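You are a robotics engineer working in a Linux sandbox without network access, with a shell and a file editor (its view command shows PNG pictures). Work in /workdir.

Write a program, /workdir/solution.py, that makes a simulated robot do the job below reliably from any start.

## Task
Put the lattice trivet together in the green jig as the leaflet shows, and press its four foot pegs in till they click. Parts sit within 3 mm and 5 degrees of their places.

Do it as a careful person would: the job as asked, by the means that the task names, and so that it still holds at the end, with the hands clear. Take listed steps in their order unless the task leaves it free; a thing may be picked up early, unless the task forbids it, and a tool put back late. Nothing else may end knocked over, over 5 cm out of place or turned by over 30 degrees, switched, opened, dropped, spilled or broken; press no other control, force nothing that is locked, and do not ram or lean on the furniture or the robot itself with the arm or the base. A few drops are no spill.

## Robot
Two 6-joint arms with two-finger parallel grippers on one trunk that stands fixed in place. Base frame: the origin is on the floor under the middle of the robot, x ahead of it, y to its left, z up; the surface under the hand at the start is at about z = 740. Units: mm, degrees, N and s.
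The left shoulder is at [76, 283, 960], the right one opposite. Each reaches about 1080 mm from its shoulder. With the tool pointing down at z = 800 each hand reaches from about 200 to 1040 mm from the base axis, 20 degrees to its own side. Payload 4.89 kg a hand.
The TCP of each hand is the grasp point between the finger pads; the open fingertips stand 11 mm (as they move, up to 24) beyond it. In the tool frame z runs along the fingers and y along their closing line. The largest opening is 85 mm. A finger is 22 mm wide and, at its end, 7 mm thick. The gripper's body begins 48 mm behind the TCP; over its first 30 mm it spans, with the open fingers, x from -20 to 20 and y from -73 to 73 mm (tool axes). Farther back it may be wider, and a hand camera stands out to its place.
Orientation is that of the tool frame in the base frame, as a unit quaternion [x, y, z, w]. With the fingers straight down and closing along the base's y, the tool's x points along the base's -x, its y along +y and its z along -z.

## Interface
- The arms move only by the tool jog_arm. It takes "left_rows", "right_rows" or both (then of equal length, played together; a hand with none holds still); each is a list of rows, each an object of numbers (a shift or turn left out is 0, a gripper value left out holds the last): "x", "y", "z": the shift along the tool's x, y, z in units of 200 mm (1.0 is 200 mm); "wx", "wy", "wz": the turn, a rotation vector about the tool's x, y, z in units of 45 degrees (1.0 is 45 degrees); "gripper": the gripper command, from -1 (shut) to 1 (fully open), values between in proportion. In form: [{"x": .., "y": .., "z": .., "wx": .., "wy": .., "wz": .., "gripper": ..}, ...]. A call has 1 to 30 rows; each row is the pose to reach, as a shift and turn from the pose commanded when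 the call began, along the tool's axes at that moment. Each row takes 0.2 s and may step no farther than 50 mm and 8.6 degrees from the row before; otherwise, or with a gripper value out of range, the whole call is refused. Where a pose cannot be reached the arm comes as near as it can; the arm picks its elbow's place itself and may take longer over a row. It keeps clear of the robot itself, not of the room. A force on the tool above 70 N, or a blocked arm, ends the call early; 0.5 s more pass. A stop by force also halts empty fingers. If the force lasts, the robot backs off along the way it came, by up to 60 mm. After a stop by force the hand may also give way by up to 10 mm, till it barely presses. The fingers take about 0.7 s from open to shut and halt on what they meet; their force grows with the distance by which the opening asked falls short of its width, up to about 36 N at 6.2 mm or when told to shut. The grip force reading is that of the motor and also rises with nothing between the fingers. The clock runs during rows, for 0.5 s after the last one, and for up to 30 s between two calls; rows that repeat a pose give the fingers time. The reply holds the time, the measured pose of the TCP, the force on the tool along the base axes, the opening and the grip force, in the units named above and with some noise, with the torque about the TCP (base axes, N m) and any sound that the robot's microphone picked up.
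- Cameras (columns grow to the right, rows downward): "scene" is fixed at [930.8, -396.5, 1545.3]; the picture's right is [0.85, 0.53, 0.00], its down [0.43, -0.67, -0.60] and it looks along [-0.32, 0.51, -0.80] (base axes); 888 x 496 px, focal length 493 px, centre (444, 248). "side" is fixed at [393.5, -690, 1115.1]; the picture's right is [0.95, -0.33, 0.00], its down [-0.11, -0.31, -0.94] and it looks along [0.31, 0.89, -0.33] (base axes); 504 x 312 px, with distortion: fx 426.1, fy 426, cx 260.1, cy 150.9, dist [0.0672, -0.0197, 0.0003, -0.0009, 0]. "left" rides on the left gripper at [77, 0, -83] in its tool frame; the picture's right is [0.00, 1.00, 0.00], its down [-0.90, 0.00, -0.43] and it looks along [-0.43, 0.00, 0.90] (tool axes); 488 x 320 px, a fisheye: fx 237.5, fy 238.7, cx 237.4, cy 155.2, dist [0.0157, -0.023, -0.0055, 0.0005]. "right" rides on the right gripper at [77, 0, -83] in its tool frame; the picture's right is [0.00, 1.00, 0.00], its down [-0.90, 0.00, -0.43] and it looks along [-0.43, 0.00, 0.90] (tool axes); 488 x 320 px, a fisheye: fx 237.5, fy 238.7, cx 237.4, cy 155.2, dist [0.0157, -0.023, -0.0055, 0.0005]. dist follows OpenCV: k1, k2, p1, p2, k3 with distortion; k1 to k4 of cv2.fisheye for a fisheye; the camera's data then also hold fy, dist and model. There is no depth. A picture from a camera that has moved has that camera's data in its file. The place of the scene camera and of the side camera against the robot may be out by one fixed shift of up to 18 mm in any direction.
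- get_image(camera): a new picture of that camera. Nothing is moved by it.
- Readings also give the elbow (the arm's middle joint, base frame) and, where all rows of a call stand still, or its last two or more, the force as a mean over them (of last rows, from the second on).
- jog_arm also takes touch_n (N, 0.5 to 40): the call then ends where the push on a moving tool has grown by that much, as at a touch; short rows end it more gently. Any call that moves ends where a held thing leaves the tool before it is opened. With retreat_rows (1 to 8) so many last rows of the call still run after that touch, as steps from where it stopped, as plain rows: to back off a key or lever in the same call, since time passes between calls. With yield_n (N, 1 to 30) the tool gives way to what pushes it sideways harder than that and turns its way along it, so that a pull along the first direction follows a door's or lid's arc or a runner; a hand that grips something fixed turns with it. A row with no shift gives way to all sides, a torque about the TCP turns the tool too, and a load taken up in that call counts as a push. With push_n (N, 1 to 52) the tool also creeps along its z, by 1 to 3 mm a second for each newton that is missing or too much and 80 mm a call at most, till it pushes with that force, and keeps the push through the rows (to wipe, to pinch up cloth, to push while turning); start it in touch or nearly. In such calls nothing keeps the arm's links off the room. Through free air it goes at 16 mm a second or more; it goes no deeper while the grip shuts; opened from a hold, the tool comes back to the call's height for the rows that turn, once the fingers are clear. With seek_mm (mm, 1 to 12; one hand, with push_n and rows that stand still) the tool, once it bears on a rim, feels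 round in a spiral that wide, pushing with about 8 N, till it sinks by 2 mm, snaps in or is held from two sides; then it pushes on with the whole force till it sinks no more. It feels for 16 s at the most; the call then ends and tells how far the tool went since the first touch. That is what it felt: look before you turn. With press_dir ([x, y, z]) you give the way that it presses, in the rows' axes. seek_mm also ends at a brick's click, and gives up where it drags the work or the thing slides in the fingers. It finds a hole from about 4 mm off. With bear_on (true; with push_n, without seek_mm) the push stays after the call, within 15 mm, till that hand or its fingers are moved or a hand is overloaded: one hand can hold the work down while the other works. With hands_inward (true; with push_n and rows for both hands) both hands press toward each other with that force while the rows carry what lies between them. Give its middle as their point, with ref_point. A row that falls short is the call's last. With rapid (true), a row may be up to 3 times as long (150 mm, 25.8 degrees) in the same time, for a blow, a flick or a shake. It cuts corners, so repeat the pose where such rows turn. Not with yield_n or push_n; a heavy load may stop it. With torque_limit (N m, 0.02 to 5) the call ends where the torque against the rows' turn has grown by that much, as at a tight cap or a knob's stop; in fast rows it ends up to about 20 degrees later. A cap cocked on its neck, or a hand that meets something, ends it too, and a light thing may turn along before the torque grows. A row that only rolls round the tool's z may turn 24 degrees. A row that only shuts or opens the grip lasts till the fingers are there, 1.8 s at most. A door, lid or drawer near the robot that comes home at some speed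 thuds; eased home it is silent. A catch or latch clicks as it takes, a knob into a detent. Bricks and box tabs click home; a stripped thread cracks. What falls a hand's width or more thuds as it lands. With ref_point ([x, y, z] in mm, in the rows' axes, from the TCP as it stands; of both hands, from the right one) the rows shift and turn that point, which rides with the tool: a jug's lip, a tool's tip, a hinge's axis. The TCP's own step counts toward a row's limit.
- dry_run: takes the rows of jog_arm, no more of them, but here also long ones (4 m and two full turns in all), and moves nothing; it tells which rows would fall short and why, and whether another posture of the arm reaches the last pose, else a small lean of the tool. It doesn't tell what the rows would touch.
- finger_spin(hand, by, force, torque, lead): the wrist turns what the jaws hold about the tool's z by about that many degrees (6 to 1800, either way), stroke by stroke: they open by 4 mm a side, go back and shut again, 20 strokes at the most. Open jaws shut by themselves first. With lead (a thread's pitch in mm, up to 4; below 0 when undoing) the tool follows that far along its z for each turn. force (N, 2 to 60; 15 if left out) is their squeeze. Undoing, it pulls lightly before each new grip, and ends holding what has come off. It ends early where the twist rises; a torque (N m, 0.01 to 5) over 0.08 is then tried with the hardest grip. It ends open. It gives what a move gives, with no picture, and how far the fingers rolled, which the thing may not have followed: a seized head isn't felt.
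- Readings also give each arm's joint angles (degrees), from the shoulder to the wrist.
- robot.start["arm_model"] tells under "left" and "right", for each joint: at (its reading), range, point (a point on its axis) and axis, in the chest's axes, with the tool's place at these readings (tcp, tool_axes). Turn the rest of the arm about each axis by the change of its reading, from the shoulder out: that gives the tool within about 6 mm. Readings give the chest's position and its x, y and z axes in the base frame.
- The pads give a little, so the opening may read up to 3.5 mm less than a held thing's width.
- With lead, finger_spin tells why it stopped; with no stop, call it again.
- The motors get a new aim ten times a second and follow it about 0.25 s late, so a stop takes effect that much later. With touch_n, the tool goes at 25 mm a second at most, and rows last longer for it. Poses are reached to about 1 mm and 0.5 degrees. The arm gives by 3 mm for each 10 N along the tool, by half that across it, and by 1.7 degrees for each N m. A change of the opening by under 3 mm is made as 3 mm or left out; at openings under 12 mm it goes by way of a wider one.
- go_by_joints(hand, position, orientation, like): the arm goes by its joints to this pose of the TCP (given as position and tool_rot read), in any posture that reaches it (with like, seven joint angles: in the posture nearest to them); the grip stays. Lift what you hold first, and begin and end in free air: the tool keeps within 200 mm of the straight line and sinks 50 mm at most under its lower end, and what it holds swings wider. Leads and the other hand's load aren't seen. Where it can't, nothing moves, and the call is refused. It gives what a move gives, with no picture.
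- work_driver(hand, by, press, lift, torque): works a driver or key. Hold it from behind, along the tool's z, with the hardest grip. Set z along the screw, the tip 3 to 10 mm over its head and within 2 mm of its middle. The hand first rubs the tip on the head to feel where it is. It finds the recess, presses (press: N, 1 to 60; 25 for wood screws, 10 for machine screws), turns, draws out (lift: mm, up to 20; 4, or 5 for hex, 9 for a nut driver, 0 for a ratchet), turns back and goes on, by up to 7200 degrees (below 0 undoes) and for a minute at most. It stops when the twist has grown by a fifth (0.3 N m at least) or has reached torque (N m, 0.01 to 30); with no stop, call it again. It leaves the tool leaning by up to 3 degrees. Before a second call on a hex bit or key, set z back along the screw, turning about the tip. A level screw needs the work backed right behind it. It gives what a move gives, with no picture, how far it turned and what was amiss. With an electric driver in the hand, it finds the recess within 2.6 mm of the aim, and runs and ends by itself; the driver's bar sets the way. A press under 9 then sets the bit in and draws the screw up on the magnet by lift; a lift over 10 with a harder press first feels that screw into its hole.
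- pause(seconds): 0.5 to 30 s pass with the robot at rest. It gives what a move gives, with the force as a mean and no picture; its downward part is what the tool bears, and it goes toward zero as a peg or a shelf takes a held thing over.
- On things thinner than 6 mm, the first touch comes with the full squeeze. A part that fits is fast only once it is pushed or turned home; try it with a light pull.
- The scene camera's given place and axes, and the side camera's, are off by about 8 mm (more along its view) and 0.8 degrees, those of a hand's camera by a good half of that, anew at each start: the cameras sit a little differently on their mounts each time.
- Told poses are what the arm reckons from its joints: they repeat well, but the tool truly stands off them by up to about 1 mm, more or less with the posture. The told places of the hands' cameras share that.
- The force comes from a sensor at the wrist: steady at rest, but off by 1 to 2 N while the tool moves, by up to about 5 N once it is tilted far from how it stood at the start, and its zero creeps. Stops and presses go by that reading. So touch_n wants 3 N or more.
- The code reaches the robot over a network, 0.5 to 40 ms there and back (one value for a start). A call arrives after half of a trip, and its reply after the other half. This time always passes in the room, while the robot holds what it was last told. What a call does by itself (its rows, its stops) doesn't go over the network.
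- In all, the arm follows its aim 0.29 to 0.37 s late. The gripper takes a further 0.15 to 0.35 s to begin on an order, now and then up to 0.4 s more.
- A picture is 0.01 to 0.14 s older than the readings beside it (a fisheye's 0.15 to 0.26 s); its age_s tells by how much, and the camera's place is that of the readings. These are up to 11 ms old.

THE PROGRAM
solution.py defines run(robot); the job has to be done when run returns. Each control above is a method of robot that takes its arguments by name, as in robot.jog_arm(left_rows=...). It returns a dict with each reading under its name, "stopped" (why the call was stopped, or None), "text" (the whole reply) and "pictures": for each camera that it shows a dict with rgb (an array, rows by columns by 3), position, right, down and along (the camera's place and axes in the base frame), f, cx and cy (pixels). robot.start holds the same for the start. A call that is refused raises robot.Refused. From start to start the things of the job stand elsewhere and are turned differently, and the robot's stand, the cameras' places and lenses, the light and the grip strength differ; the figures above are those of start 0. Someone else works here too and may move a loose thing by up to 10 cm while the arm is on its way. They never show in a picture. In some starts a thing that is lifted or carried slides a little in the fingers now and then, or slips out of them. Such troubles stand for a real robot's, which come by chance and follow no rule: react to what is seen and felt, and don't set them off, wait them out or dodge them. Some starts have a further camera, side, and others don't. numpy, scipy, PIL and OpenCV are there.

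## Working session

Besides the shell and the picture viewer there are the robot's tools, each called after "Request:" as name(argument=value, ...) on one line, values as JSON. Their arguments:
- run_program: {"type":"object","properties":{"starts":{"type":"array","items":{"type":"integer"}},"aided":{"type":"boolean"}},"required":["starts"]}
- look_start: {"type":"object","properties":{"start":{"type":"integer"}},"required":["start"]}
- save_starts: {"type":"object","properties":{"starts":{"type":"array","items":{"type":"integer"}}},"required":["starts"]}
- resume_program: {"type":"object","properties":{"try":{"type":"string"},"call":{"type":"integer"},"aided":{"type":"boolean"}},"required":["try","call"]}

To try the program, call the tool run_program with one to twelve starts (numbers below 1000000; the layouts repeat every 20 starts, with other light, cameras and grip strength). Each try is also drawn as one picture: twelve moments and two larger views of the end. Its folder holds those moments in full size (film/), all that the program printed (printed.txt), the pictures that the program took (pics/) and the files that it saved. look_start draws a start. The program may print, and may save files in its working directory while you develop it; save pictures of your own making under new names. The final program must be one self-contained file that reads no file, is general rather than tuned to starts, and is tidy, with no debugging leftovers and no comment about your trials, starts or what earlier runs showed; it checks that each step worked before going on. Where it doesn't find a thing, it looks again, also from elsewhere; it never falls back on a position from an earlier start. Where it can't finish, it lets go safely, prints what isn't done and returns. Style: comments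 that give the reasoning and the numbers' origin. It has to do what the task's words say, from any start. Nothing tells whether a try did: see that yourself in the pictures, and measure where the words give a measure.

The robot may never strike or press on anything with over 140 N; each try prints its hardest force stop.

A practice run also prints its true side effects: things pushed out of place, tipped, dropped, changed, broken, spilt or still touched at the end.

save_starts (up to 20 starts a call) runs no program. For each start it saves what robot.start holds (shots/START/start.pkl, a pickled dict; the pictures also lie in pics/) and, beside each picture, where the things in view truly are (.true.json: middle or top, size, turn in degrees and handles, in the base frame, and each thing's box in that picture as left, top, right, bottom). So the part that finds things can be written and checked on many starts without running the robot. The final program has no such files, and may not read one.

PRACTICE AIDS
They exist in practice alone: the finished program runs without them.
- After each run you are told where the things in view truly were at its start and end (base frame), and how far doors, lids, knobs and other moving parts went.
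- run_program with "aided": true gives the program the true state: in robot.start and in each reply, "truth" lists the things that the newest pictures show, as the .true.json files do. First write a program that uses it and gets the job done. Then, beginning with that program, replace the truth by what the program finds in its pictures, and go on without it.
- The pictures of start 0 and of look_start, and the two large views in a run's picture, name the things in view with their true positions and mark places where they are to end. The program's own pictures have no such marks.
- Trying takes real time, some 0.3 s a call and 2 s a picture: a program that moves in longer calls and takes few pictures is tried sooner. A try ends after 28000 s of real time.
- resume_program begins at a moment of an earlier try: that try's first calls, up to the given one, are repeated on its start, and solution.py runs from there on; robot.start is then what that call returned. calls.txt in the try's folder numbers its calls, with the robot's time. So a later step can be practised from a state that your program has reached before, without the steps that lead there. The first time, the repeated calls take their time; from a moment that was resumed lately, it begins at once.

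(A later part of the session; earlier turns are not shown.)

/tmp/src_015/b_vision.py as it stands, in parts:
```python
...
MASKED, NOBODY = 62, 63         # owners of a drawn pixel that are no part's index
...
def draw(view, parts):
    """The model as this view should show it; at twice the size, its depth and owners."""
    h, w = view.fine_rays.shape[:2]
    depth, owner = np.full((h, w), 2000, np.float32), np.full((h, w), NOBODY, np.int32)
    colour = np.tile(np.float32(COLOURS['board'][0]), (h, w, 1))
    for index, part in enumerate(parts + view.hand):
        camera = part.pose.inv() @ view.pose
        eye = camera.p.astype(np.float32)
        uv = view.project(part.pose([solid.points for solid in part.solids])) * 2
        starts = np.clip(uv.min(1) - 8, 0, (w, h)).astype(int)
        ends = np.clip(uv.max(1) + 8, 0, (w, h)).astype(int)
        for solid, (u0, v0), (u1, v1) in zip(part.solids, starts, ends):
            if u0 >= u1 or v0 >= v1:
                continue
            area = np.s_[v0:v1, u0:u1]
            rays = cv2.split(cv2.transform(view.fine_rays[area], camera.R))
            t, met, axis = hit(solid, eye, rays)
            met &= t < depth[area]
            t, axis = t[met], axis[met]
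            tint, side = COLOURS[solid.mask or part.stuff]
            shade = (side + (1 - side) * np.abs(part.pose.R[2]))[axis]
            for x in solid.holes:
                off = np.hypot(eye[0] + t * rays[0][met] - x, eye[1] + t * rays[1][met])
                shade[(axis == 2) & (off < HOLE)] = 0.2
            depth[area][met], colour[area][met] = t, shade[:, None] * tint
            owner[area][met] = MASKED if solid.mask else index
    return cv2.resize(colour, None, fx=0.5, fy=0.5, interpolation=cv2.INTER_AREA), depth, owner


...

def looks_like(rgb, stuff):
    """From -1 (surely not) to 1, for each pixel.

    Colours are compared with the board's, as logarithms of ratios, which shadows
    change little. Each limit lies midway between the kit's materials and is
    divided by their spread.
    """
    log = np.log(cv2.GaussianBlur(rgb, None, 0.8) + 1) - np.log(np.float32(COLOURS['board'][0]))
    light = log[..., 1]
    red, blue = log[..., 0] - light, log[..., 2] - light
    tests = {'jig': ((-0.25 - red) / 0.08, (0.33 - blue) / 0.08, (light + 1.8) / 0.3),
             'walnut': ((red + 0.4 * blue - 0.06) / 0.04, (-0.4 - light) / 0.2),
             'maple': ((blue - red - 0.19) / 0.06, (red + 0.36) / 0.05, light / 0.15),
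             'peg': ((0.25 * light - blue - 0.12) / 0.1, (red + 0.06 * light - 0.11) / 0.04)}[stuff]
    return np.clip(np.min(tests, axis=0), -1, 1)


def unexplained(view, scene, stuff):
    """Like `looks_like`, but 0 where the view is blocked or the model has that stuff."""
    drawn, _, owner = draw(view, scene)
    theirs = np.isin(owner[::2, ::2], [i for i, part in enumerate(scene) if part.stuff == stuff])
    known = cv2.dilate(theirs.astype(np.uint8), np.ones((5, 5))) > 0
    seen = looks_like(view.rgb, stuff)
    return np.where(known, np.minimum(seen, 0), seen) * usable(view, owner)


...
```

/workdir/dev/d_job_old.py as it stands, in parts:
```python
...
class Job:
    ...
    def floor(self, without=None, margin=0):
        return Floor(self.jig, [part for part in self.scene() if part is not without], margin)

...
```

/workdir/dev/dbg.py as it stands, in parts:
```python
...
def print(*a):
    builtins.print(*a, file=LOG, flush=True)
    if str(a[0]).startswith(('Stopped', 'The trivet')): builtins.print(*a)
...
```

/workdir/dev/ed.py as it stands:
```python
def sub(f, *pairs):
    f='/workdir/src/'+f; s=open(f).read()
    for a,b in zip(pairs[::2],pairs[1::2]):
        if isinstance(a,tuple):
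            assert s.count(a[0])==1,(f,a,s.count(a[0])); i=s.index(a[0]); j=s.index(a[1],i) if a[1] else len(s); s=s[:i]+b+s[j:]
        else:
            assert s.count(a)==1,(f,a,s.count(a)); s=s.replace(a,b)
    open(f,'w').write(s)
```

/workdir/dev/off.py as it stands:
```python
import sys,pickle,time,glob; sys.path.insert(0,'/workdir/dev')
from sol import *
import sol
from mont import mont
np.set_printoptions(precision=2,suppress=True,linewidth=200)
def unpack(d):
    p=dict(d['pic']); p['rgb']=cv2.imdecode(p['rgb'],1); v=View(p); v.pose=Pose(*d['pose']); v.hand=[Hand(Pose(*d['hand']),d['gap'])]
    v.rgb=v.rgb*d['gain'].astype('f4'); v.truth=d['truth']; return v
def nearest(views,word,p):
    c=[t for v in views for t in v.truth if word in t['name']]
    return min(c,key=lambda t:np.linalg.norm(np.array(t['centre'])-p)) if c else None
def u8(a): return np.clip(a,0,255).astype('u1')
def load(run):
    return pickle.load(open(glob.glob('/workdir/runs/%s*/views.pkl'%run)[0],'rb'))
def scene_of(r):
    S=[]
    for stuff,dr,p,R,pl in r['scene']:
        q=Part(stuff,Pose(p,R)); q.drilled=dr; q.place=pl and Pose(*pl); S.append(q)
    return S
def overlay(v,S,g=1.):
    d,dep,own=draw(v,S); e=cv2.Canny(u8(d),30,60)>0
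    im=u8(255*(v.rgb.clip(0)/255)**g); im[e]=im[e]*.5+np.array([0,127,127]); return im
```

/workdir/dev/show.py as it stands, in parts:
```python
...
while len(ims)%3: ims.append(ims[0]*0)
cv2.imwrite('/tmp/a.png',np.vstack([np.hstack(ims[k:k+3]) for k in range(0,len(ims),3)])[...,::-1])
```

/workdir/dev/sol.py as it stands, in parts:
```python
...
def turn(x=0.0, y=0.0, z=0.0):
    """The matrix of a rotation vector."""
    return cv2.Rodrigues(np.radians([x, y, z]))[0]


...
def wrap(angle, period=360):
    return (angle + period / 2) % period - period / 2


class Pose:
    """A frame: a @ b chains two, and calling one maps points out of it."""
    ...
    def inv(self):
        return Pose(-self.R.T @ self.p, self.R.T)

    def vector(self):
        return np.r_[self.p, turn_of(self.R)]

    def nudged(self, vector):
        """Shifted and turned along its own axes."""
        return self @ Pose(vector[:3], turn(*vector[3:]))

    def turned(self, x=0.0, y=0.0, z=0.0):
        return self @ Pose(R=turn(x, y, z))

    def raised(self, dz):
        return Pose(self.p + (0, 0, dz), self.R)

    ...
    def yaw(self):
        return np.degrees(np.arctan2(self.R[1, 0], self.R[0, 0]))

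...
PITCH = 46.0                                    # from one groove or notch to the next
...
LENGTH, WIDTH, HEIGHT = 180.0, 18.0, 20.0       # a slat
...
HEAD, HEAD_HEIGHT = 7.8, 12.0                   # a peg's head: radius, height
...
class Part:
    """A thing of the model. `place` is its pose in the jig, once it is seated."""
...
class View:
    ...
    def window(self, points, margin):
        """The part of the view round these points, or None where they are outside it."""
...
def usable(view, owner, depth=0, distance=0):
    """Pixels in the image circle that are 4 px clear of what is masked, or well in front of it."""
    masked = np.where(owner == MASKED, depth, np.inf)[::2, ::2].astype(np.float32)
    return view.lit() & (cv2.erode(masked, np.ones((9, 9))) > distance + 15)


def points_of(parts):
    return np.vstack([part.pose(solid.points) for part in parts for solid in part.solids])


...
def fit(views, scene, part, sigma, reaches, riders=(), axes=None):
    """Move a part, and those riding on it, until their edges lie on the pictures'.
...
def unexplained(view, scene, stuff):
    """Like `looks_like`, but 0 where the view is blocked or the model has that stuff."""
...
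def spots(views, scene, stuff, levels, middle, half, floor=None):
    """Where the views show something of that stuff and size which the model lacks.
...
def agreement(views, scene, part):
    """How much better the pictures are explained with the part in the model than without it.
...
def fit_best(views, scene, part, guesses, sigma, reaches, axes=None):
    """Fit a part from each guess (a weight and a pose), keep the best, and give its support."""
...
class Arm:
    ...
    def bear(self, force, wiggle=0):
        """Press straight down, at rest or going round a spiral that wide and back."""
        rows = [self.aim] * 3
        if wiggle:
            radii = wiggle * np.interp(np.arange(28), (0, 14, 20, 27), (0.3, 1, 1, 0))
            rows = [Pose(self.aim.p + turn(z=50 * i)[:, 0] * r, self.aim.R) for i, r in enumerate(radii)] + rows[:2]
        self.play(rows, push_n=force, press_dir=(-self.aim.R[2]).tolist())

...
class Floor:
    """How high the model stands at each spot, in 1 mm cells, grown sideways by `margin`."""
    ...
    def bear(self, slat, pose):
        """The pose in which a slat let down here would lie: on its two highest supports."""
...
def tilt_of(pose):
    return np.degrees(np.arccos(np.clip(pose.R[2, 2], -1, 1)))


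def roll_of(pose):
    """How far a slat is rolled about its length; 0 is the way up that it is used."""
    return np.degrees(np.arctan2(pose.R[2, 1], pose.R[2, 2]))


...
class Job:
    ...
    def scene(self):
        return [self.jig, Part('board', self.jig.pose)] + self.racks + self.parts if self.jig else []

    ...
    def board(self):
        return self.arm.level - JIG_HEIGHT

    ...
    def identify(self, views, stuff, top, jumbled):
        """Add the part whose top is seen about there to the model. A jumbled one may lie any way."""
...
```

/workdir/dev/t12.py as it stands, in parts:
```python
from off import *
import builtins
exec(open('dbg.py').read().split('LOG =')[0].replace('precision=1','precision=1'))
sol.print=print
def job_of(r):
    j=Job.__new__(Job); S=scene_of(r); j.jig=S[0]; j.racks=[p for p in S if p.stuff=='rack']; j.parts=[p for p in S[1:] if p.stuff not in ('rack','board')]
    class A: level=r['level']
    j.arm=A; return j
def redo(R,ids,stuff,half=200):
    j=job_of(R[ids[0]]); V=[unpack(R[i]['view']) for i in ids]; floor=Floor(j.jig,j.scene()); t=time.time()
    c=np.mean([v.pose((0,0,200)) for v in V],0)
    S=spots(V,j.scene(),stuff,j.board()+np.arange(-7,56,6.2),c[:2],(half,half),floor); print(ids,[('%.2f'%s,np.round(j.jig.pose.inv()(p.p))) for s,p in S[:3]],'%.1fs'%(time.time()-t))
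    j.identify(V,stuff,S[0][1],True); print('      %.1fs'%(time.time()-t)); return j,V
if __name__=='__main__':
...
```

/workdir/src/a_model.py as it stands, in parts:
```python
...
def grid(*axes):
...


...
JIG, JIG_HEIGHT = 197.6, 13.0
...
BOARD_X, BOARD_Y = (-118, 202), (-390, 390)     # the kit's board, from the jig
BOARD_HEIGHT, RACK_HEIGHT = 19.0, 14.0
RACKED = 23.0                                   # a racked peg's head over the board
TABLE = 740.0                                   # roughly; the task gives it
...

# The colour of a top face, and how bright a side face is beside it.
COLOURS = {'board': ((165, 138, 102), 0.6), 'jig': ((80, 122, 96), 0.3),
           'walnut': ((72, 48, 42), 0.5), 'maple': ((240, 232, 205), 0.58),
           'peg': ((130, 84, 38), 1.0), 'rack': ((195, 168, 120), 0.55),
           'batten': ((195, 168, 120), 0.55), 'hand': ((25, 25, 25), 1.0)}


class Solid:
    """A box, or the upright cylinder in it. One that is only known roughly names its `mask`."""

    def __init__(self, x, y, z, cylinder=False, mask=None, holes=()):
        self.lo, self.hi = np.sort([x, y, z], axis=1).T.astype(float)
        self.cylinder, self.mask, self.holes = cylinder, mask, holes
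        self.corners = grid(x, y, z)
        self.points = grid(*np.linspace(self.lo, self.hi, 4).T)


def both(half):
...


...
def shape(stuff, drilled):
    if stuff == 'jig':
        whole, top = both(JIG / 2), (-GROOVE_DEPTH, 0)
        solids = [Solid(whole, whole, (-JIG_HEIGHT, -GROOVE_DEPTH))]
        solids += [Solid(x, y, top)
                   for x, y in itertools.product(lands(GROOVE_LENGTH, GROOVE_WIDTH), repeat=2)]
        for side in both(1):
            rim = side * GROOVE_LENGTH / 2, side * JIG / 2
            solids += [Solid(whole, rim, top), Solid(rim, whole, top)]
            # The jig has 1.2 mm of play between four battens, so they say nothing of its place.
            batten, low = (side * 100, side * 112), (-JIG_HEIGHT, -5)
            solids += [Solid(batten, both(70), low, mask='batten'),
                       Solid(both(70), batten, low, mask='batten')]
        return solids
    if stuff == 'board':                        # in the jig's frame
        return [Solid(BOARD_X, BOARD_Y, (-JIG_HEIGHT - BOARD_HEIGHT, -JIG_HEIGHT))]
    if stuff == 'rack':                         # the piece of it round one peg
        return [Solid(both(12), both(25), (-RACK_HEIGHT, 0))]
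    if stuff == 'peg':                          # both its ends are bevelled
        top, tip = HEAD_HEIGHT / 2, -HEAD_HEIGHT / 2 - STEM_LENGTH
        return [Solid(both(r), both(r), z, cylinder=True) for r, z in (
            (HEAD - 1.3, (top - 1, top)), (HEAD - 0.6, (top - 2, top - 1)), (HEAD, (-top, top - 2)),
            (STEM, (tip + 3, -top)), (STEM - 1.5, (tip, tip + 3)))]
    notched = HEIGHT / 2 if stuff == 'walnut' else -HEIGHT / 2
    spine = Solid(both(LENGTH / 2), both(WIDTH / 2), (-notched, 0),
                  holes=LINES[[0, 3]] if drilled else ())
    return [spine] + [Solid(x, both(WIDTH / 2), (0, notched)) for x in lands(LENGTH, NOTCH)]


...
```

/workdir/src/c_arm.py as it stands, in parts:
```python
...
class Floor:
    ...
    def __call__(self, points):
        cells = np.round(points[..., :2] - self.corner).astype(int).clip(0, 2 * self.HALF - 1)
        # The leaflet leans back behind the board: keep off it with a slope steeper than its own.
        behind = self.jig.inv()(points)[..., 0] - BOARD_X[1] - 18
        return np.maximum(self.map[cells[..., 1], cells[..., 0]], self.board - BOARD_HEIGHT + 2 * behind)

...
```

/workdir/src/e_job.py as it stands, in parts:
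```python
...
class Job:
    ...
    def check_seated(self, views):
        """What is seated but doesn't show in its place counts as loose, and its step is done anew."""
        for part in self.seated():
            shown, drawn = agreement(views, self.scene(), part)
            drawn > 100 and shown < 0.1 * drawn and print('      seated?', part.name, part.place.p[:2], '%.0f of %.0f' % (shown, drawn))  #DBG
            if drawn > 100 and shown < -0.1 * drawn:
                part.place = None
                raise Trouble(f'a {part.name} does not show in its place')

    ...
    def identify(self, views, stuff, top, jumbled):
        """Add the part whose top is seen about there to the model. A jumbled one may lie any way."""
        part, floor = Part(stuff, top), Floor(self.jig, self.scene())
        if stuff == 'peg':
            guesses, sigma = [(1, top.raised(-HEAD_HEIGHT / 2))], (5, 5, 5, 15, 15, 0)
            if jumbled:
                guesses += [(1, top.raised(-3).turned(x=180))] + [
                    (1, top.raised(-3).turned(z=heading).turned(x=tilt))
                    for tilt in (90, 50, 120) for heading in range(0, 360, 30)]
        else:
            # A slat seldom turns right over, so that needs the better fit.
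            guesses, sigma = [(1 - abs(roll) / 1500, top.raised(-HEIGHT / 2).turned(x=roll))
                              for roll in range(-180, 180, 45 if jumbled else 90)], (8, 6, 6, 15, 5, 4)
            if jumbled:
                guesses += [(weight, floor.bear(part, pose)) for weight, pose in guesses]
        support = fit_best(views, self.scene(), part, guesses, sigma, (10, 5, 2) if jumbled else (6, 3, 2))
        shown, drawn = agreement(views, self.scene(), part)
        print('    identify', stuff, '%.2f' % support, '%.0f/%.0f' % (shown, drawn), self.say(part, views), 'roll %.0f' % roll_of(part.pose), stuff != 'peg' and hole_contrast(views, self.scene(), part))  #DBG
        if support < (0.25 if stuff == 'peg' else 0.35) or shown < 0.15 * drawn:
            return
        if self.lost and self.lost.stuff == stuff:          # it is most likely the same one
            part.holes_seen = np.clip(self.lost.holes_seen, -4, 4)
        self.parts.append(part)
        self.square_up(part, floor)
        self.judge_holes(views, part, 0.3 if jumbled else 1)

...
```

```bash
cd /workdir/dev && cat > ebench.py <<'EOF'
from t12 import *
sol.print=lambda *a:None
import multiprocessing as mp
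E=pickle.load(open('/tmp/episodes.pkl','rb'))
def prep(e):
    j=job_of(e['recs'][0]); j.lost=None; V=[unpack(r['view']) for r in e['recs']]; return j,V
def spot(e):
    j,V=prep(e); floor=Floor(j.jig,j.scene()); c=np.mean([v.pose((0,0,215)) for v in V],0); t=e['truth']
    S=spots(V,j.scene(),e['stuff'],j.board()+np.arange(-7,56,6.2),c[:2],(200,200),floor)
    def ok(p):
        d=p.inv()(t['centre'])
        return np.hypot(*d[:2])<16 if e['stuff']=='peg' else abs(d[0])<40 and abs(d[1])<14 and abs(wrap(p.yaw()-t['yaw'],180))<12
    k=[i for i,(s,p) in enumerate(S) if ok(p)]
    return dict(name=e['name'],stuff=e['stuff'],rank=k[0] if k else 9,true=S[k[0]][0] if k else 0,false=max([s for s,p in S if not ok(p)]+[0]),top=S[k[0]][1].vector() if k else None,
                at=np.round(j.jig.pose.inv()(t['centre'])),tilt=t.get('tilt'),fat=[np.round(j.jig.pose.inv()(p.p)) for s,p in S if not ok(p)][:1],far=np.linalg.norm(c[:2]-t['centre'][:2]))
if __name__=='__main__':
    cv2.setNumThreads(1)
    sel=[e for e in E if e['stuff'] in sys.argv[2:]]
    with mp.Pool(2) as P: out=P.map(spot,sel,1)
    pickle.dump(out,open('/tmp/spots_%s.pkl'%sys.argv[1],'wb'))
    for o in out:
        if o['rank']>0 or o['true']<.36: print(o['name'],o['stuff'],'rank',o['rank'],'true %.2f false %.2f'%(o['true'],o['false']),o['at'],'tilt',o['tilt'],o['fat'],'far %.0f'%o['far'])
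    for s in sys.argv[2:]: print(s,'true',np.percentile([o['true'] for o in out if o['stuff']==s],[5,25,50]),'false',np.percentile([o['false'] for o in out if o['stuff']==s],[50,75,95]))
EOF
time OMP_NUM_THREADS=1 python3 ebench.py a walnut maple peg
```

```text
011_start50:42 maple rank 1 true 0.61 false 0.64 [-3. 25. 14.] tilt 0 [array([189., -46.,  29.])] far 2
011_start50:50 maple rank 1 true 0.59 false 0.63 [-0. 23.  4.] tilt 0 [array([189., -48.,  30.])] far 2
013_start72:102 maple rank 0 true 0.35 false 0.24 [-99.  49.  11.] tilt 23 [array([-252.,  -12.,   17.])] far 25
013_start73:56 maple rank 1 true 0.60 false 0.76 [ 8. 24. 25.] tilt 0 [array([190.,  44.,  43.])] far 9
013_start73:64 maple rank 1 true 0.42 false 0.75 [ 0. 64. 11.] tilt 44 [array([187.,  60.,  43.])] far 5
013_start73:73 maple rank 1 true 0.46 false 0.75 [ 0. 72.  9.] tilt 36 [array([188.,  61.,  42.])] far 4
013_start75:67 maple rank 2 true 0.38 false 0.78 [ 6. 69. 19.] tilt 50 [array([192.,  63.,  36.])] far 11
013_start78:156 maple rank 2 true 0.32 false 0.58 [   4. -218.   10.] tilt 82 [array([ 186., -103.,   42.])] far 9
013_start78:167 maple rank 1 true 0.37 false 0.50 [  87. -192.   15.] tilt 79 [array([ 109., -381.,   42.])] far 28
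013_start78:175 maple rank 9 true 0.00 false 0.37 [ 248. -334.  -22.] tilt 90 [array([ 250., -131.,   42.])] far 58
013_start78:191 maple rank 2 true 0.41 false 0.48 [  91. -183.   11.] tilt 99 [array([  42., -335.,   43.])] far 47
013_start79:57 peg rank 1 true 0.80 false 0.83 [132. -16.   2.] tilt 21 [array([109., -23.,  30.])] far 83
013_start80:63 peg rank 1 true 0.62 false 0.65 [123. -25.  -5.] tilt 90 [array([105., -32.,  18.])] far 54
013_start81:40 maple rank 1 true 0.50 false 0.64 [  29. -135.   -6.] tilt 90 [array([206., -26.,  24.])] far 43
013_start83:47 maple rank 1 true 0.45 false 0.58 [ 23. -68.  18.] tilt 48 [array([203.,  28.,  30.])] far 13
016_start111:42 maple rank 9 true 0.00 false 0.46 [  64. -201.   14.] tilt 39 [array([226., -92.,  -2.])] far 1
016_start112:105 maple rank 3 true 0.23 false 0.51 [ 29. -68.  18.] tilt 60 [array([219.,  40.,  18.])] far 1
016_start113:40 maple rank 3 true 0.35 false 0.51 [ 120. -242.   -3.] tilt 180 [array([ 225., -104.,   -8.])] far 58
016_start113:46 maple rank 4 true 0.26 false 0.50 [ 123. -298.   -4.] tilt 180 [array([226., -82.,  -7.])] far 223
016_start114:73 maple rank 1 true 0.54 false 0.56 [  38. -137.   -4.] tilt 90 [array([220., -22.,   5.])] far 6
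016_start115:39 walnut rank 9 true 0.00 false 0.42 [-121.   69.    5.] tilt 18 [array([-164.,   68.,  -13.])] far 118
016_start116:60 maple rank 2 true 0.43 false 0.53 [  -5. -154.   10.] tilt 87 [array([ 188., -101.,   42.])] far 5
016_start116:81 maple rank 1 true 0.69 false 0.76 [ 0. 27. 10.] tilt 41 [array([188.,  31.,  36.])] far 5
016_start117:48 maple rank 1 true 0.25 false 0.64 [ 17. -70.  19.] tilt 58 [array([196., -74.,  37.])] far 24
016_start117:69 maple rank 1 true 0.38 false 0.67 [  0. -20.   9.] tilt 36 [array([186., -54.,  43.])] far 3
016_start117:78 maple rank 1 true 0.37 false 0.67 [ 12. -63.  24.] tilt 90 [array([188., -65.,  43.])] far 18
016_start118:70 maple rank 1 true 0.64 false 0.67 [  40. -144.   -3.] tilt 0 [array([219., -15.,   5.])] far 22
016_start118:78 maple rank 2 true 0.23 false 0.61 [  6. -69.  19.] tilt 51 [array([199.,  22.,  24.])] far 18
walnut true [0.5 0.7 0.7] false [0.2 0.3 0.3]
maple true [0.3 0.5 0.7] false [0.4 0.6 0.7]
peg true [0.6 0.7 0.8] false [0.3 0.3 0.8]
real	4m5.668s
user	7m53.925s
sys	0m5.850s
```

```bash
cd /workdir/dev && cat > /tmp/e4.py <<'EOF'
import sys; sys.path.insert(0,'/workdir/dev')
from ed import sub
sub('a_model.py',
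"""        return [Solid(BOARD_X, BOARD_Y, (-JIG_HEIGHT - BOARD_HEIGHT, -JIG_HEIGHT))]
""","""        table = -JIG_HEIGHT - BOARD_HEIGHT
        # The leaflet is as pale as maple and pictures every part: mask whatever lies that way.
        return [Solid(BOARD_X, BOARD_Y, (table, -JIG_HEIGHT)),
                Solid((LEAFLET, 1000), both(600), (table - 1, table), mask='leaflet')]
""",
"""RACKED = 23.0 ""","""LEAFLET = 220.0                                 # its foot stands just beyond this x
RACKED = 23.0 """,
"""'hand': ((25, 25, 25), 1.0)}""","""'hand': ((25, 25, 25), 1.0),
           'leaflet': ((200, 190, 180), 1.0)}""")
sub('c_arm.py',"[..., 0] - BOARD_X[1] - 18","[..., 0] - LEAFLET")
EOF
python3 /tmp/e4.py && ./build.sh dev/dbg.py && cat > t27.py <<'EOF'
from ebench import *
ims=[]
for name in sys.argv[1:]:
    e=[e for e in E if e['name']==name][0]; j,V=prep(e)
    for v in V[:3]:
        m=unexplained(v,j.scene(),e['stuff']); lg=np.log(cv2.GaussianBlur(v.rgb,None,.8)+1)-np.log(np.float32(COLOURS['board'][0]))
        hue=lg[...,2]-lg[...,0]
        w=v.window(np.array(e['truth']['centre'])+grid(both(90),both(90),[0]),5); o=(v.centre-w.centre).astype(int); h,ww=w.rgb.shape[:2]
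        cut=lambda a:cv2.resize(a[o[1]:o[1]+h,o[0]:o[0]+ww],(160,160))
        ims.append(np.hstack([cut(u8(v.rgb)),cut(np.dstack([u8(127+127*m)]*3)),cut(cv2.applyColorMap(u8((hue+.1)*500),cv2.COLORMAP_JET)[...,::-1].copy())]))
while len(ims)%3: ims.append(ims[0]*0)
cv2.imwrite('/tmp/a.png',np.vstack([np.hstack(ims[k:k+3]) for k in range(0,len(ims),3)])[...,::-1])
EOF
python3 t27.py 016_start111:42 016_start112:105 016_start113:40 016_start117:48 016_start118:78 013_start78:156
```

```text
1759 solution.py
```

View /tmp/a.png

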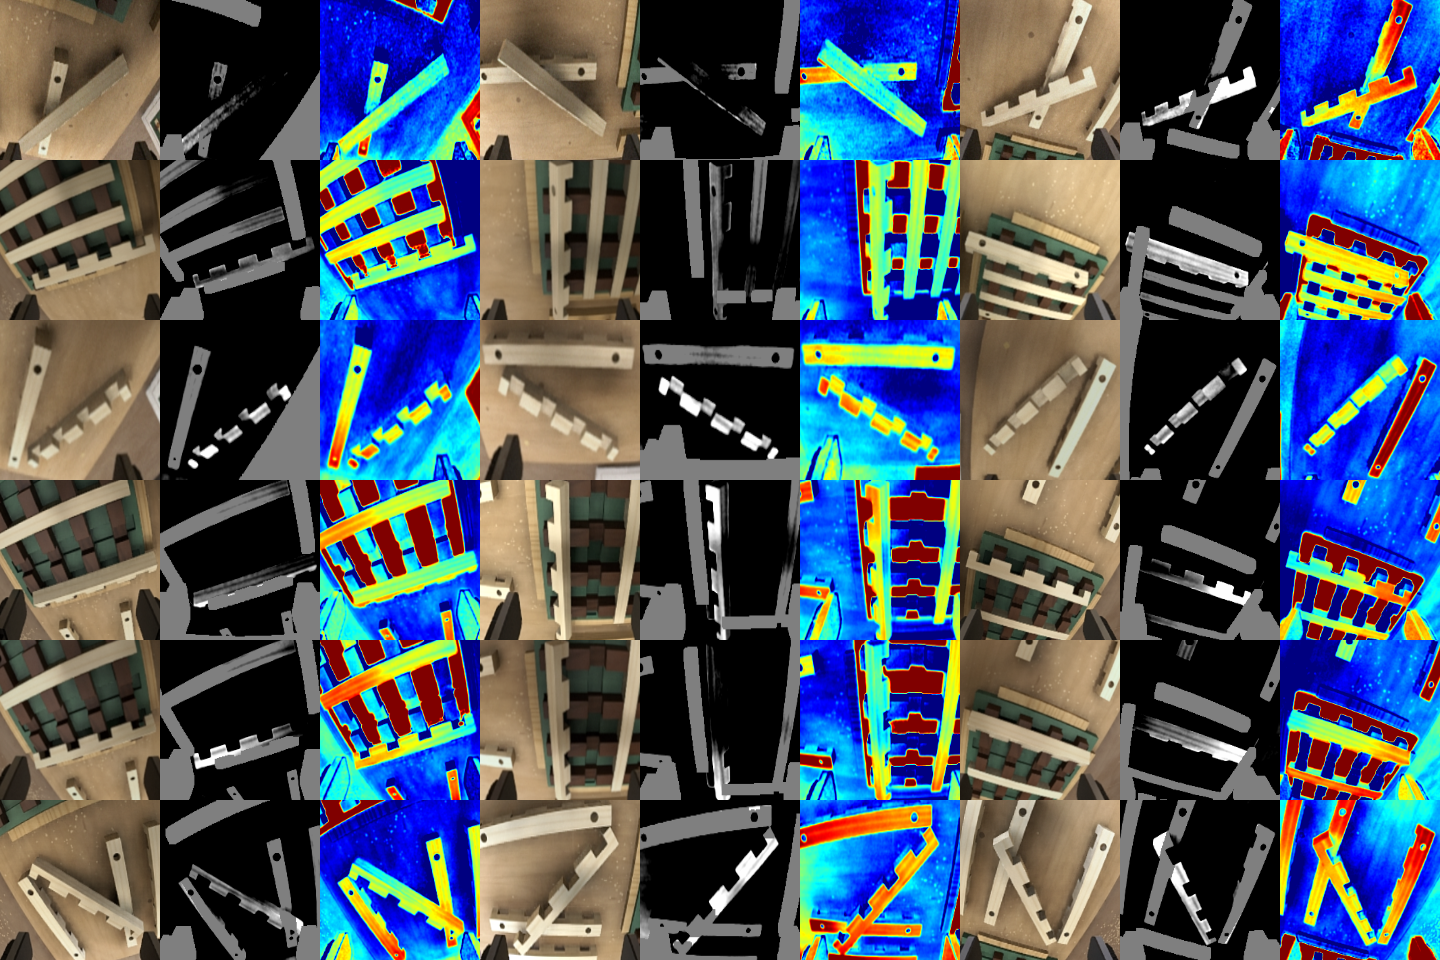

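```bash
cd /workdir/dev && cat > /tmp/e5.py <<'EOF'
import sys; sys.path.insert(0,'/workdir/dev')
from ed import sub
sub('b_vision.py',
"def looks_like(rgb, stuff):","def looks_like(rgb, stuff, off_board):",
"""    divided by their spread.
""","""    divided by their spread. Maple in shade is like the table, so that counts only on the board.
""",
"""             'maple': ((blue - red - 0.19) / 0.06, (red + 0.36) / 0.05, light / 0.15),
""","""             'maple': ((blue - red - np.where(off_board, 0.19, 0.1)) / 0.05, (red + 0.36) / 0.05,
                       (light - np.where(off_board, 0, -0.55)) / 0.15),
""",
"""    drawn, _, owner = draw(view, scene)
    theirs""","""    _, _, owner = draw(view, scene)
    theirs""",
"""    seen = looks_like(view.rgb, stuff)
""","""    off_board = cv2.dilate(np.uint8(owner[::2, ::2] == NOBODY), np.ones((5, 5)))
    seen = looks_like(view.rgb, stuff, off_board)
""")
EOF
python3 /tmp/e5.py && ./build.sh dev/dbg.py && time OMP_NUM_THREADS=1 python3 ebench.py b maple
```

```text
1761 solution.py
013_start78:175 maple rank 9 true 0.00 false 0.29 [ 248. -334.  -22.] tilt 90 [array([  71., -363.,   43.])] far 58
016_start113:46 maple rank 0 true 0.28 false 0.19 [ 123. -298.   -4.] tilt 180 [array([  94., -274.,   23.])] far 223
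016_start116:60 maple rank 1 true 0.53 false 0.54 [  -5. -154.   10.] tilt 87 [array([  -9., -341.,   11.])] far 5
maple true [0.5 0.7 0.8] false [0.2 0.4 0.5]
real	2m20.065s
user	4m29.888s
sys	0m2.798s
```

```bash
cd /workdir/dev && cat > ibench.py <<'EOF'
from ebench import *
TOP={o['name']:o for t in 'ab' for o in pickle.load(open('/tmp/spots_%s.pkl'%t,'rb'))}
def ident(e):
    o=TOP[e['name']]
    if o['top'] is None or o['far']>60 or (e['stuff']=='peg' and 0): return None
    j,V=prep(e); n=len(j.parts); got={}
    fb=sol.fit_best
    def spy(views,scene,part,*a,**k):
        s=fb(views,scene,part,*a,**k); got.update(s=s,part=part); return s
    sol.fit_best=spy; t0=time.time()
    j.identify(V,e['stuff'],Pose(o['top'][:3],turn(*o['top'][3:])),True); sol.fit_best=fb
    p=got['part']; t=e['truth']; me=p.pose.p-(p.pose.R[:,2]*8.5 if p.stuff=='peg' else 0); sh,dr=agreement(V,j.scene(),p)
    return dict(name=e['name'],stuff=p.stuff,ok=len(j.parts)>n,s=got['s'],ag=sh/max(dr,1),err=me-t['centre'],tilt=tilt_of(p.pose),tt=t.get('tilt',0),t=time.time()-t0,at=o['at'],pose=p.pose.vector())
def show(out):
    bad=0
    for o in out:
        if not o['ok'] or np.linalg.norm(o['err'])>3.5 or abs(o['tilt']-o['tt'])>7:
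            bad+=1; print(o['name'],o['stuff'],'ok' if o['ok'] else 'REJECTED','s %.2f ag %.2f'%(o['s'],o['ag']),o['at'],'err',o['err'],'tilt %.0f true %d'%(o['tilt'],o['tt']))
    print(bad,'of',len(out),'mean time %.1f'%np.mean([o['t'] for o in out]))
if __name__=='__main__':
    cv2.setNumThreads(1)
    sel=[e for e in E if e['stuff'] in sys.argv[2:] or e['name'] in sys.argv[2:]]
    with mp.Pool(2) as P: out=[o for o in P.map(ident,sel,1) if o]
    pickle.dump(out,open('/tmp/ident_%s.pkl'%sys.argv[1],'wb')); show(out)
EOF
time OMP_NUM_THREADS=1 python3 ibench.py a walnut maple
```

```text
011_start40:23 walnut ok s 0.45 ag 0.23 [ 52. 208.  -3.] err [-1.7  1.5 -1.9] tilt 32 true 0
013_start72:41 maple ok s 0.63 ag 0.13 [ 145. -251.   -5.] err [-22.7   9.9   1. ] tilt 0 true 90
013_start72:102 maple ok s 0.69 ag 0.37 [-99.  49.  11.] err [15.9 -6.1  7.5] tilt 23 true 23
013_start73:28 walnut ok s 0.63 ag 0.55 [67. 22.  9.] err [ 1.1  0.2 -0.6] tilt 8 true 0
013_start75:46 maple ok s 0.71 ag 0.21 [  62. -192.   13.] err [-2.9 -3.   0.5] tilt 22 true 22
013_start78:43 walnut ok s 0.42 ag 0.25 [-14. 369.  -3.] err [-0.8 15.3 -7.4] tilt 172 true 0
013_start82:25 walnut ok s 0.35 ag 0.15 [  2. 378.  -3.] err [ -2.9  14.5 -11.2] tilt 156 true 90
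013_start83:41 maple ok s 0.65 ag 0.18 [  72. -194.   13.] err [-3.4 -2.5  0.1] tilt 19 true 19
016_start111:42 maple REJECTED s 0.20 ag 0.01 [  64. -201.   14.] err [-2.9  2.   1.9] tilt 37 true 39
016_start113:40 maple REJECTED s 0.79 ag 0.09 [ 120. -242.   -3.] err [-0.3 -0.7 -1.5] tilt 180 true 180
016_start114:39 walnut ok s 0.43 ag 0.39 [ 36. 191.   2.] err [ 1.1 -0.6 -2. ] tilt 12 true 3
11 of 145 mean time 5.6
real	6m50.747s
user	13m19.806s
sys	0m0.536s
```

```bash
cd /workdir/dev && cat > t28.py <<'EOF'
from ebench import *
I={o['name']:o for o in pickle.load(open('/tmp/ident_a.pkl','rb'))}
np.set_printoptions(precision=2)
rows={'maple':[],'walnut':[]}
for e in E:
    o=I.get(e['name'])
    if not o or np.linalg.norm(o['err'])>4.5 or abs(o['tilt']-o['tt'])>6: continue
    j,V=prep(e); p=Part(e['stuff'],Pose(o['pose'][:3],turn(*o['pose'][3:]))); S=j.scene()
    for v in V:
        v=v.window(points_of([p]),30)
        if v is None: continue
        d,dep,own=draw(v,[p]+S); ok=usable(v,own); own=own[::2,::2]
        seen=np.log(cv2.GaussianBlur(v.rgb,None,.7)+8); miss=seen-np.log(cv2.GaussianBlur(d,None,1.1)+8)
        b=cv2.erode(np.uint8(own==2),np.ones((7,7)))>0
        if (b&ok).sum()<300: continue
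        ref=np.median(miss[b&ok],0); sh=d[...,1]/COLOURS[p.stuff][0][1]; flat=cv2.dilate(sh,np.ones((3,3)))-cv2.erode(sh,np.ones((3,3)))<.03
        for lo,hi in ((.95,1.1),(.7,.95),(0,.7)):
            m=(own==0)&ok&flat&(sh>lo)&(sh<hi)
            if m.sum()>40: q=np.median(miss[m],0)-ref; rows[p.stuff].append((lo,np.hypot(*o['at'][:2])>130,q.mean(),q[0]-q.mean(),q[2]-q.mean()))
for s,r in rows.items():
    r=np.array(r)
    for lo in (.95,.7,0):
        for on in (0,1):
            k=r[(r[:,0]==lo)&(r[:,1]==on)][:,2:]
            if len(k): print(s,lo,'board' if on else 'jig',len(k),'light',np.percentile(k[:,0],[10,50,90]),'red',np.percentile(k[:,1],[10,50,90]),'blue',np.percentile(k[:,2],[10,50,90]))
EOF
python3 t28.py
```

```text
maple 0.95 jig 27 light [-0.2   0.04  0.3 ] red [-0.06  0.01  0.04] blue [-0.05 -0.01  0.03]
maple 0.95 board 158 light [-0.18 -0.07  0.04] red [-0.06  0.01  0.04] blue [-0.04 -0.02  0.05]
maple 0.7 jig 25 light [-0.37 -0.16  0.16] red [0.01 0.06 0.08] blue [-0.09 -0.07 -0.02]
maple 0.7 board 12 light [-0.41 -0.22  0.  ] red [0.01 0.08 0.13] blue [-0.15 -0.08 -0.01]
maple 0 jig 39 light [-1.09 -0.59 -0.02] red [0.03 0.11 0.18] blue [-0.22 -0.13 -0.05]
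maple 0 board 158 light [-0.6  -0.26  0.18] red [0.04 0.12 0.17] blue [-0.19 -0.13 -0.04]
walnut 0.95 jig 99 light [-0.08  0.16  0.48] red [-0.1  -0.03  0.03] blue [-0.1  -0.04  0.04]
walnut 0.95 board 77 light [-0.17  0.03  0.38] red [-0.11  0.01  0.05] blue [-0.13 -0.09  0.05]
walnut 0.7 jig 2 light [-0.31 -0.28 -0.24] red [0.05 0.06 0.06] blue [-0.15 -0.14 -0.12]
walnut 0 jig 98 light [-0.76 -0.23  0.17] red [-0.03  0.09  0.18] blue [-0.27 -0.18 -0.07]
walnut 0 board 77 light [-0.59 -0.13  0.13] red [0.03 0.16 0.23] blue [-0.33 -0.25 -0.11]
```

```bash
cd /workdir/dev && cat bench.py; ls /tmp/bench* 2>/dev/null; cp -r ../src /tmp/src_017
```

```text
"""in-hand sight accuracy over recorded runs: model (load - jig) vs truth"""
from off import *
import re,os,multiprocessing as mp
def one(run):
    out=[]
    R=pickle.load(open(run,'rb')); held=None; prev=None
    for i,r in enumerate(R):
        if r['load'] is None: held=None; continue
        S=scene_of(r); part=[p for p in S if p.stuff not in('jig','board','rack')][r['load']]
        v=unpack(r['view']); hand=v.hand[0].pose
        if held is None: held=Pose(*r["held"]).nudged((0,0,.5*(part.stuff=="peg" and run<"/workdir/runs/013"),0,0,0))
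        part.pose=hand@held
        if np.abs(S[0].pose.inv()(part.pose.p)[:2]).max()>80 or tilt_of(part.pose)>3: continue
        riders=[p for p in S if p.place]; S[0].pose=S[0].pose.levelled(r['level'])
        for p in riders: p.pose=S[0].pose@p.place
        sj=fit([v],S,S[0],(3,3,1,.3,.3,1),(4,2),riders=riders)
        b=part.pose
        s=fit([v],S,part,(3,1,0,.3,0,.5),(4,2) if part.stuff=='peg' else (8,4,2),axes=hand.R)
        held=hand.inv()@part.pose
        me=part.pose.p-(part.pose.R[:,2]*8.5 if part.stuff=='peg' else 0)
        t=nearest([v],part.stuff,me); tj=nearest([v],'jig',S[0].pose.p)
        if t is None: continue
        ref=[(np.array(x['centre'])-p.pose.p) for p in riders if p.stuff!='peg' for x in [nearest([v],p.stuff,p.pose.p)] if x and np.linalg.norm(np.array(x['centre'])-p.pose.p)<6]
        if tj: ref=[np.array(tj['centre'])-S[0].pose((0,0,-6.5))]
        if not ref: continue
        e=(me-t['centre']+np.mean(ref,0))@hand.R
        out.append((run.split('/')[3],i,part.stuff,sj,s,e,(part.pose.p-b.p)@hand.R))
    return out
if __name__=='__main__':
    runs=sorted(sum([glob.glob('/workdir/runs/%s*/views.pkl'%a) for a in (sys.argv[2:] or ['011','012'])],[]))
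    with mp.Pool(2) as P: O=sum(P.map(one,runs,1),[])
    pickle.dump(O,open('/tmp/bench_%s.pkl'%sys.argv[1],'wb'))
    q=lambda a:np.percentile(a,[0,2,10,50])
    print('jig',q([o[3] for o in O]))
    for st in ('walnut','maple','peg'):
        A=[o for o in O if o[2]==st]; E=np.array([o[5] for o in A]); ok=abs(E[:,2])<1.6; E=E[ok]
        print(st,len(A),ok.sum(),'support',q([o[4] for o in A]),'mean',E.mean(0),'sd',E.std(0),'max',abs(E).max(0),'95%',np.percentile(abs(E),95,axis=0))
/tmp/bench_a.pkl
/tmp/bench_b.pkl
/tmp/bench_k0.5.pkl
/tmp/bench_k0.7.pkl
/tmp/bench_k0.85.pkl
/tmp/bench_old.pkl
```

```bash
cd /workdir/dev && export OMP_NUM_THREADS=1 && time python3 bench.py c0 012 016 && cat > /tmp/e6.py <<'EOF'
import sys; sys.path.insert(0,'/workdir/dev')
from ed import sub
sub('a_model.py',
("# The colour of a top face","class Solid"),
'''# The colour of a top face, and how bright a side face is beside it. A slat's sides are lit
# by the board, which makes them redder.
COLOURS = {'board': ((165, 138, 102), 0.6), 'jig': ((80, 122, 96), 0.3),
           'walnut': ((72, 48, 42), (0.5, 0.44, 0.37)), 'maple': ((235, 227, 198), (0.53, 0.47, 0.41)),
           'peg': ((130, 84, 38), 1.0), 'rack': ((195, 168, 120), 0.55),
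           'batten': ((195, 168, 120), 0.55), 'hand': ((25, 25, 25), 1.0),
           'leaflet': ((200, 190, 180), 1.0)}


''')
sub('b_vision.py',
"shade = (side + (1 - side) * np.abs(part.pose.R[2]))[axis]","shade = (side + np.subtract(1, side) * part.pose.R[2, :, None] ** 2)[axis]",
"t, shade[:, None] * tint","t, shade * tint")
EOF
python3 /tmp/e6.py && ./build.sh dev/dbg.py && python3 bench.py c1 012 016
```

```text
jig [0.67 0.74 0.79 0.88]
walnut 170 168 support [0.37 0.5  0.55 0.69] mean [-0.21 -0.11  0.04] sd [0.36 0.41 0.52] max [1.11 1.27 1.58] 95% [0.89 0.89 1.09]
maple 174 159 support [0.15 0.55 0.97 1.  ] mean [ 0.26 -0.07 -0.07] sd [3.65 0.44 0.48] max [33.37  1.6   1.44] 95% [1.03 0.85 1.02]
peg 161 161 support [0.43 0.45 0.51 0.9 ] mean [-0.38 -0.04  0.03] sd [0.65 0.44 0.58] max [2.05 1.19 1.5 ] 95% [1.54 0.77 1.21]
1762 solution.py
jig [0.67 0.75 0.82 0.89]
walnut 170 168 support [0.37 0.51 0.56 0.7 ] mean [-0.22 -0.11  0.04] sd [0.36 0.41 0.52] max [1.13 1.25 1.6 ] 95% [0.9  0.89 1.09]
maple 174 159 support [0.15 0.54 0.97 1.  ] mean [ 0.27 -0.05 -0.07] sd [3.66 0.43 0.48] max [33.43  1.52  1.44] 95% [1.02 0.84 1.03]
peg 161 161 support [0.44 0.47 0.52 0.9 ] mean [-0.4  -0.03  0.01] sd [0.65 0.44 0.58] max [2.14 1.19 1.5 ] 95% [1.52 0.78 1.19]
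real	1m38.534s
user	3m4.741s
sys	0m3.580s
```

```bash
cd /workdir/dev && export OMP_NUM_THREADS=1 && python3 ibench.py b walnut maple
```

```text
011_start40:23 walnut REJECTED s 0.30 ag 0.29 [ 52. 208.  -3.] err [ 0.9  3.4 -0.9] tilt 4 true 0
012_start65:36 maple ok s 0.58 ag 0.35 [  -3. -219.   16.] err [-0.5  0.7 -1. ] tilt 8 true 0
013_start72:41 maple ok s 0.61 ag 0.21 [ 145. -251.   -5.] err [-22.6   9.7   1. ] tilt 0 true 90
013_start72:102 maple ok s 0.67 ag 0.36 [-99.  49.  11.] err [19.9 -7.7  9.3] tilt 23 true 23
013_start73:28 walnut ok s 0.64 ag 0.58 [67. 22.  9.] err [ 1.1  0.2 -0.6] tilt 8 true 0
013_start75:46 maple ok s 0.62 ag 0.30 [  62. -192.   13.] err [-3.2 -3.2  0.5] tilt 23 true 22
013_start78:43 walnut ok s 0.43 ag 0.26 [-14. 369.  -3.] err [-0.8 15.5 -7.4] tilt 175 true 0
013_start78:191 maple ok s 0.48 ag 0.33 [  91. -183.   11.] err [ 1.  -1.8 -3.7] tilt 96 true 99
013_start82:25 walnut REJECTED s 0.54 ag 0.10 [  2. 378.  -3.] err [-0.6 15.9  0.1] tilt 91 true 90
016_start111:42 maple REJECTED s 0.31 ag 0.09 [  64. -201.   14.] err [-3.   2.5  4.8] tilt 42 true 39
016_start114:39 walnut ok s 0.48 ag 0.41 [ 36. 191.   2.] err [ 1.1 -0.5 -2.1] tilt 12 true 3
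11 of 145 mean time 6.8
```

```bash
cd /workdir/dev && export OMP_NUM_THREADS=1 && cat > /tmp/e7.py <<'EOF'
import sys; sys.path.insert(0,'/workdir/dev')
from ed import sub
sub('e_job.py',
("        part, floor = Part(stuff, top), Floor(self.jig, self.scene())","        shown, drawn = agreement(views, self.scene(), part)\n        print('    identify'"),
'''        part, floor = Part(stuff, top), Floor(self.jig, self.scene())
        if stuff == 'peg':
            guesses, sigma = [top.raised(-HEAD_HEIGHT / 2)], (5, 5, 5, 15, 15, 0)
            if jumbled:
                guesses += [top.raised(-3).turned(x=180)] + [
                    top.raised(-3).turned(z=heading).turned(x=tilt)
                    for tilt in (90, 50, 120) for heading in range(0, 360, 30)]
        else:
            guesses = [top.raised(-HEIGHT / 2).turned(x=roll) for roll in range(-180, 180, 45 if jumbled else 90)]
            sigma = 8, 6, 6, 15, 5, 4
            if jumbled:
                guesses += [floor.bear(part, pose) for pose in guesses]

        def choose(poses, reaches):
            # A slat seldom turns right over, so that needs the better fit.
            weights = [1 - abs(roll_of(pose)) / 1500 * (stuff != 'peg') for pose in poses]
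            return fit_best(views, self.scene(), part, list(zip(weights, poses)), sigma, reaches)

        support = choose(guesses, (10, 5, 2) if jumbled else (6, 3, 2))
        if jumbled and stuff != 'peg':      # its long edges may have caught on, a notch or a face off
            support = choose([part.pose.nudged((along, 0, 0, roll, 0, 0))
                              for along in (0, -PITCH / 2, PITCH / 2) for roll in (0, 90, 180, -90)], (6, 3, 2))
''')
EOF
python3 /tmp/e7.py && ./build.sh dev/dbg.py && timeout 570 python3 ibench.py c maple
```

```text
1770 solution.py
016_start111:42 maple REJECTED s 0.41 ag 0.09 [  64. -201.   14.] err [-1.2  1.2  2.4] tilt 38 true 39
1 of 81 mean time 12.5
```

```bash
cd /workdir/dev && export OMP_NUM_THREADS=1 && timeout 570 python3 ibench.py cw walnut
```

```text
011_start40:23 walnut REJECTED s 0.29 ag 0.27 [ 52. 208.  -3.] err [ 1.1  3.6 -1.2] tilt 6 true 0
013_start73:28 walnut ok s 0.62 ag 0.58 [67. 22.  9.] err [ 1.1  0.1 -0.7] tilt 9 true 0
013_start78:43 walnut REJECTED s 0.34 ag 0.34 [-14. 369.  -3.] err [-1.4 -4.  -6.7] tilt 175 true 0
3 of 64 mean time 10.6
```

```bash
cd /workdir/dev && export OMP_NUM_THREADS=1 && cat > t29.py <<'EOF'
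from ibench import *
I={o['name']:o for t in ('c','cw') for o in pickle.load(open('/tmp/ident_%s.pkl'%t,'rb'))}
for st in ('walnut','maple'):
    k=[o for o in I.values() if o['stuff']==st]
    print(st,'support',np.sort([o['s'] for o in k])[:10].round(2).tolist(),'ag',np.sort([o['ag'] for o in k])[:10].round(2).tolist())
ims=[]
for name in sys.argv[1:]:
    e=[e for e in E if e['name']==name][0]; j,V=prep(e); o=I[name]; p=Part(e['stuff'],Pose(o['pose'][:3],turn(*o['pose'][3:])))
    ims+=[overlay(v,[p]+j.scene(),.7) for v in V[:3]]
while len(ims)%3: ims.append(ims[0]*0)
cv2.imwrite('/tmp/a.png',np.vstack([np.hstack(ims[k:k+3]) for k in range(0,len(ims),3)])[...,::-1])
EOF
python3 t29.py 011_start40:23 013_start73:28 013_start78:43
```

```text
walnut support [0.29, 0.34, 0.5, 0.62, 0.63, 0.67, 0.69, 0.69, 0.7, 0.71] ag [0.1899999976158142, 0.27000001072883606, 0.27000001072883606, 0.2800000011920929, 0.3100000023841858, 0.3400000035762787, 0.3799999952316284, 0.38999998569488525, 0.4000000059604645, 0.4099999964237213]
maple support [0.41, 0.53, 0.55, 0.59, 0.6, 0.62, 0.63, 0.64, 0.65, 0.65] ag [0.09000000357627869, 0.23999999463558197, 0.2800000011920929, 0.2800000011920929, 0.2800000011920929, 0.30000001192092896, 0.30000001192092896, 0.30000001192092896, 0.3100000023841858, 0.3199999928474426]
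```

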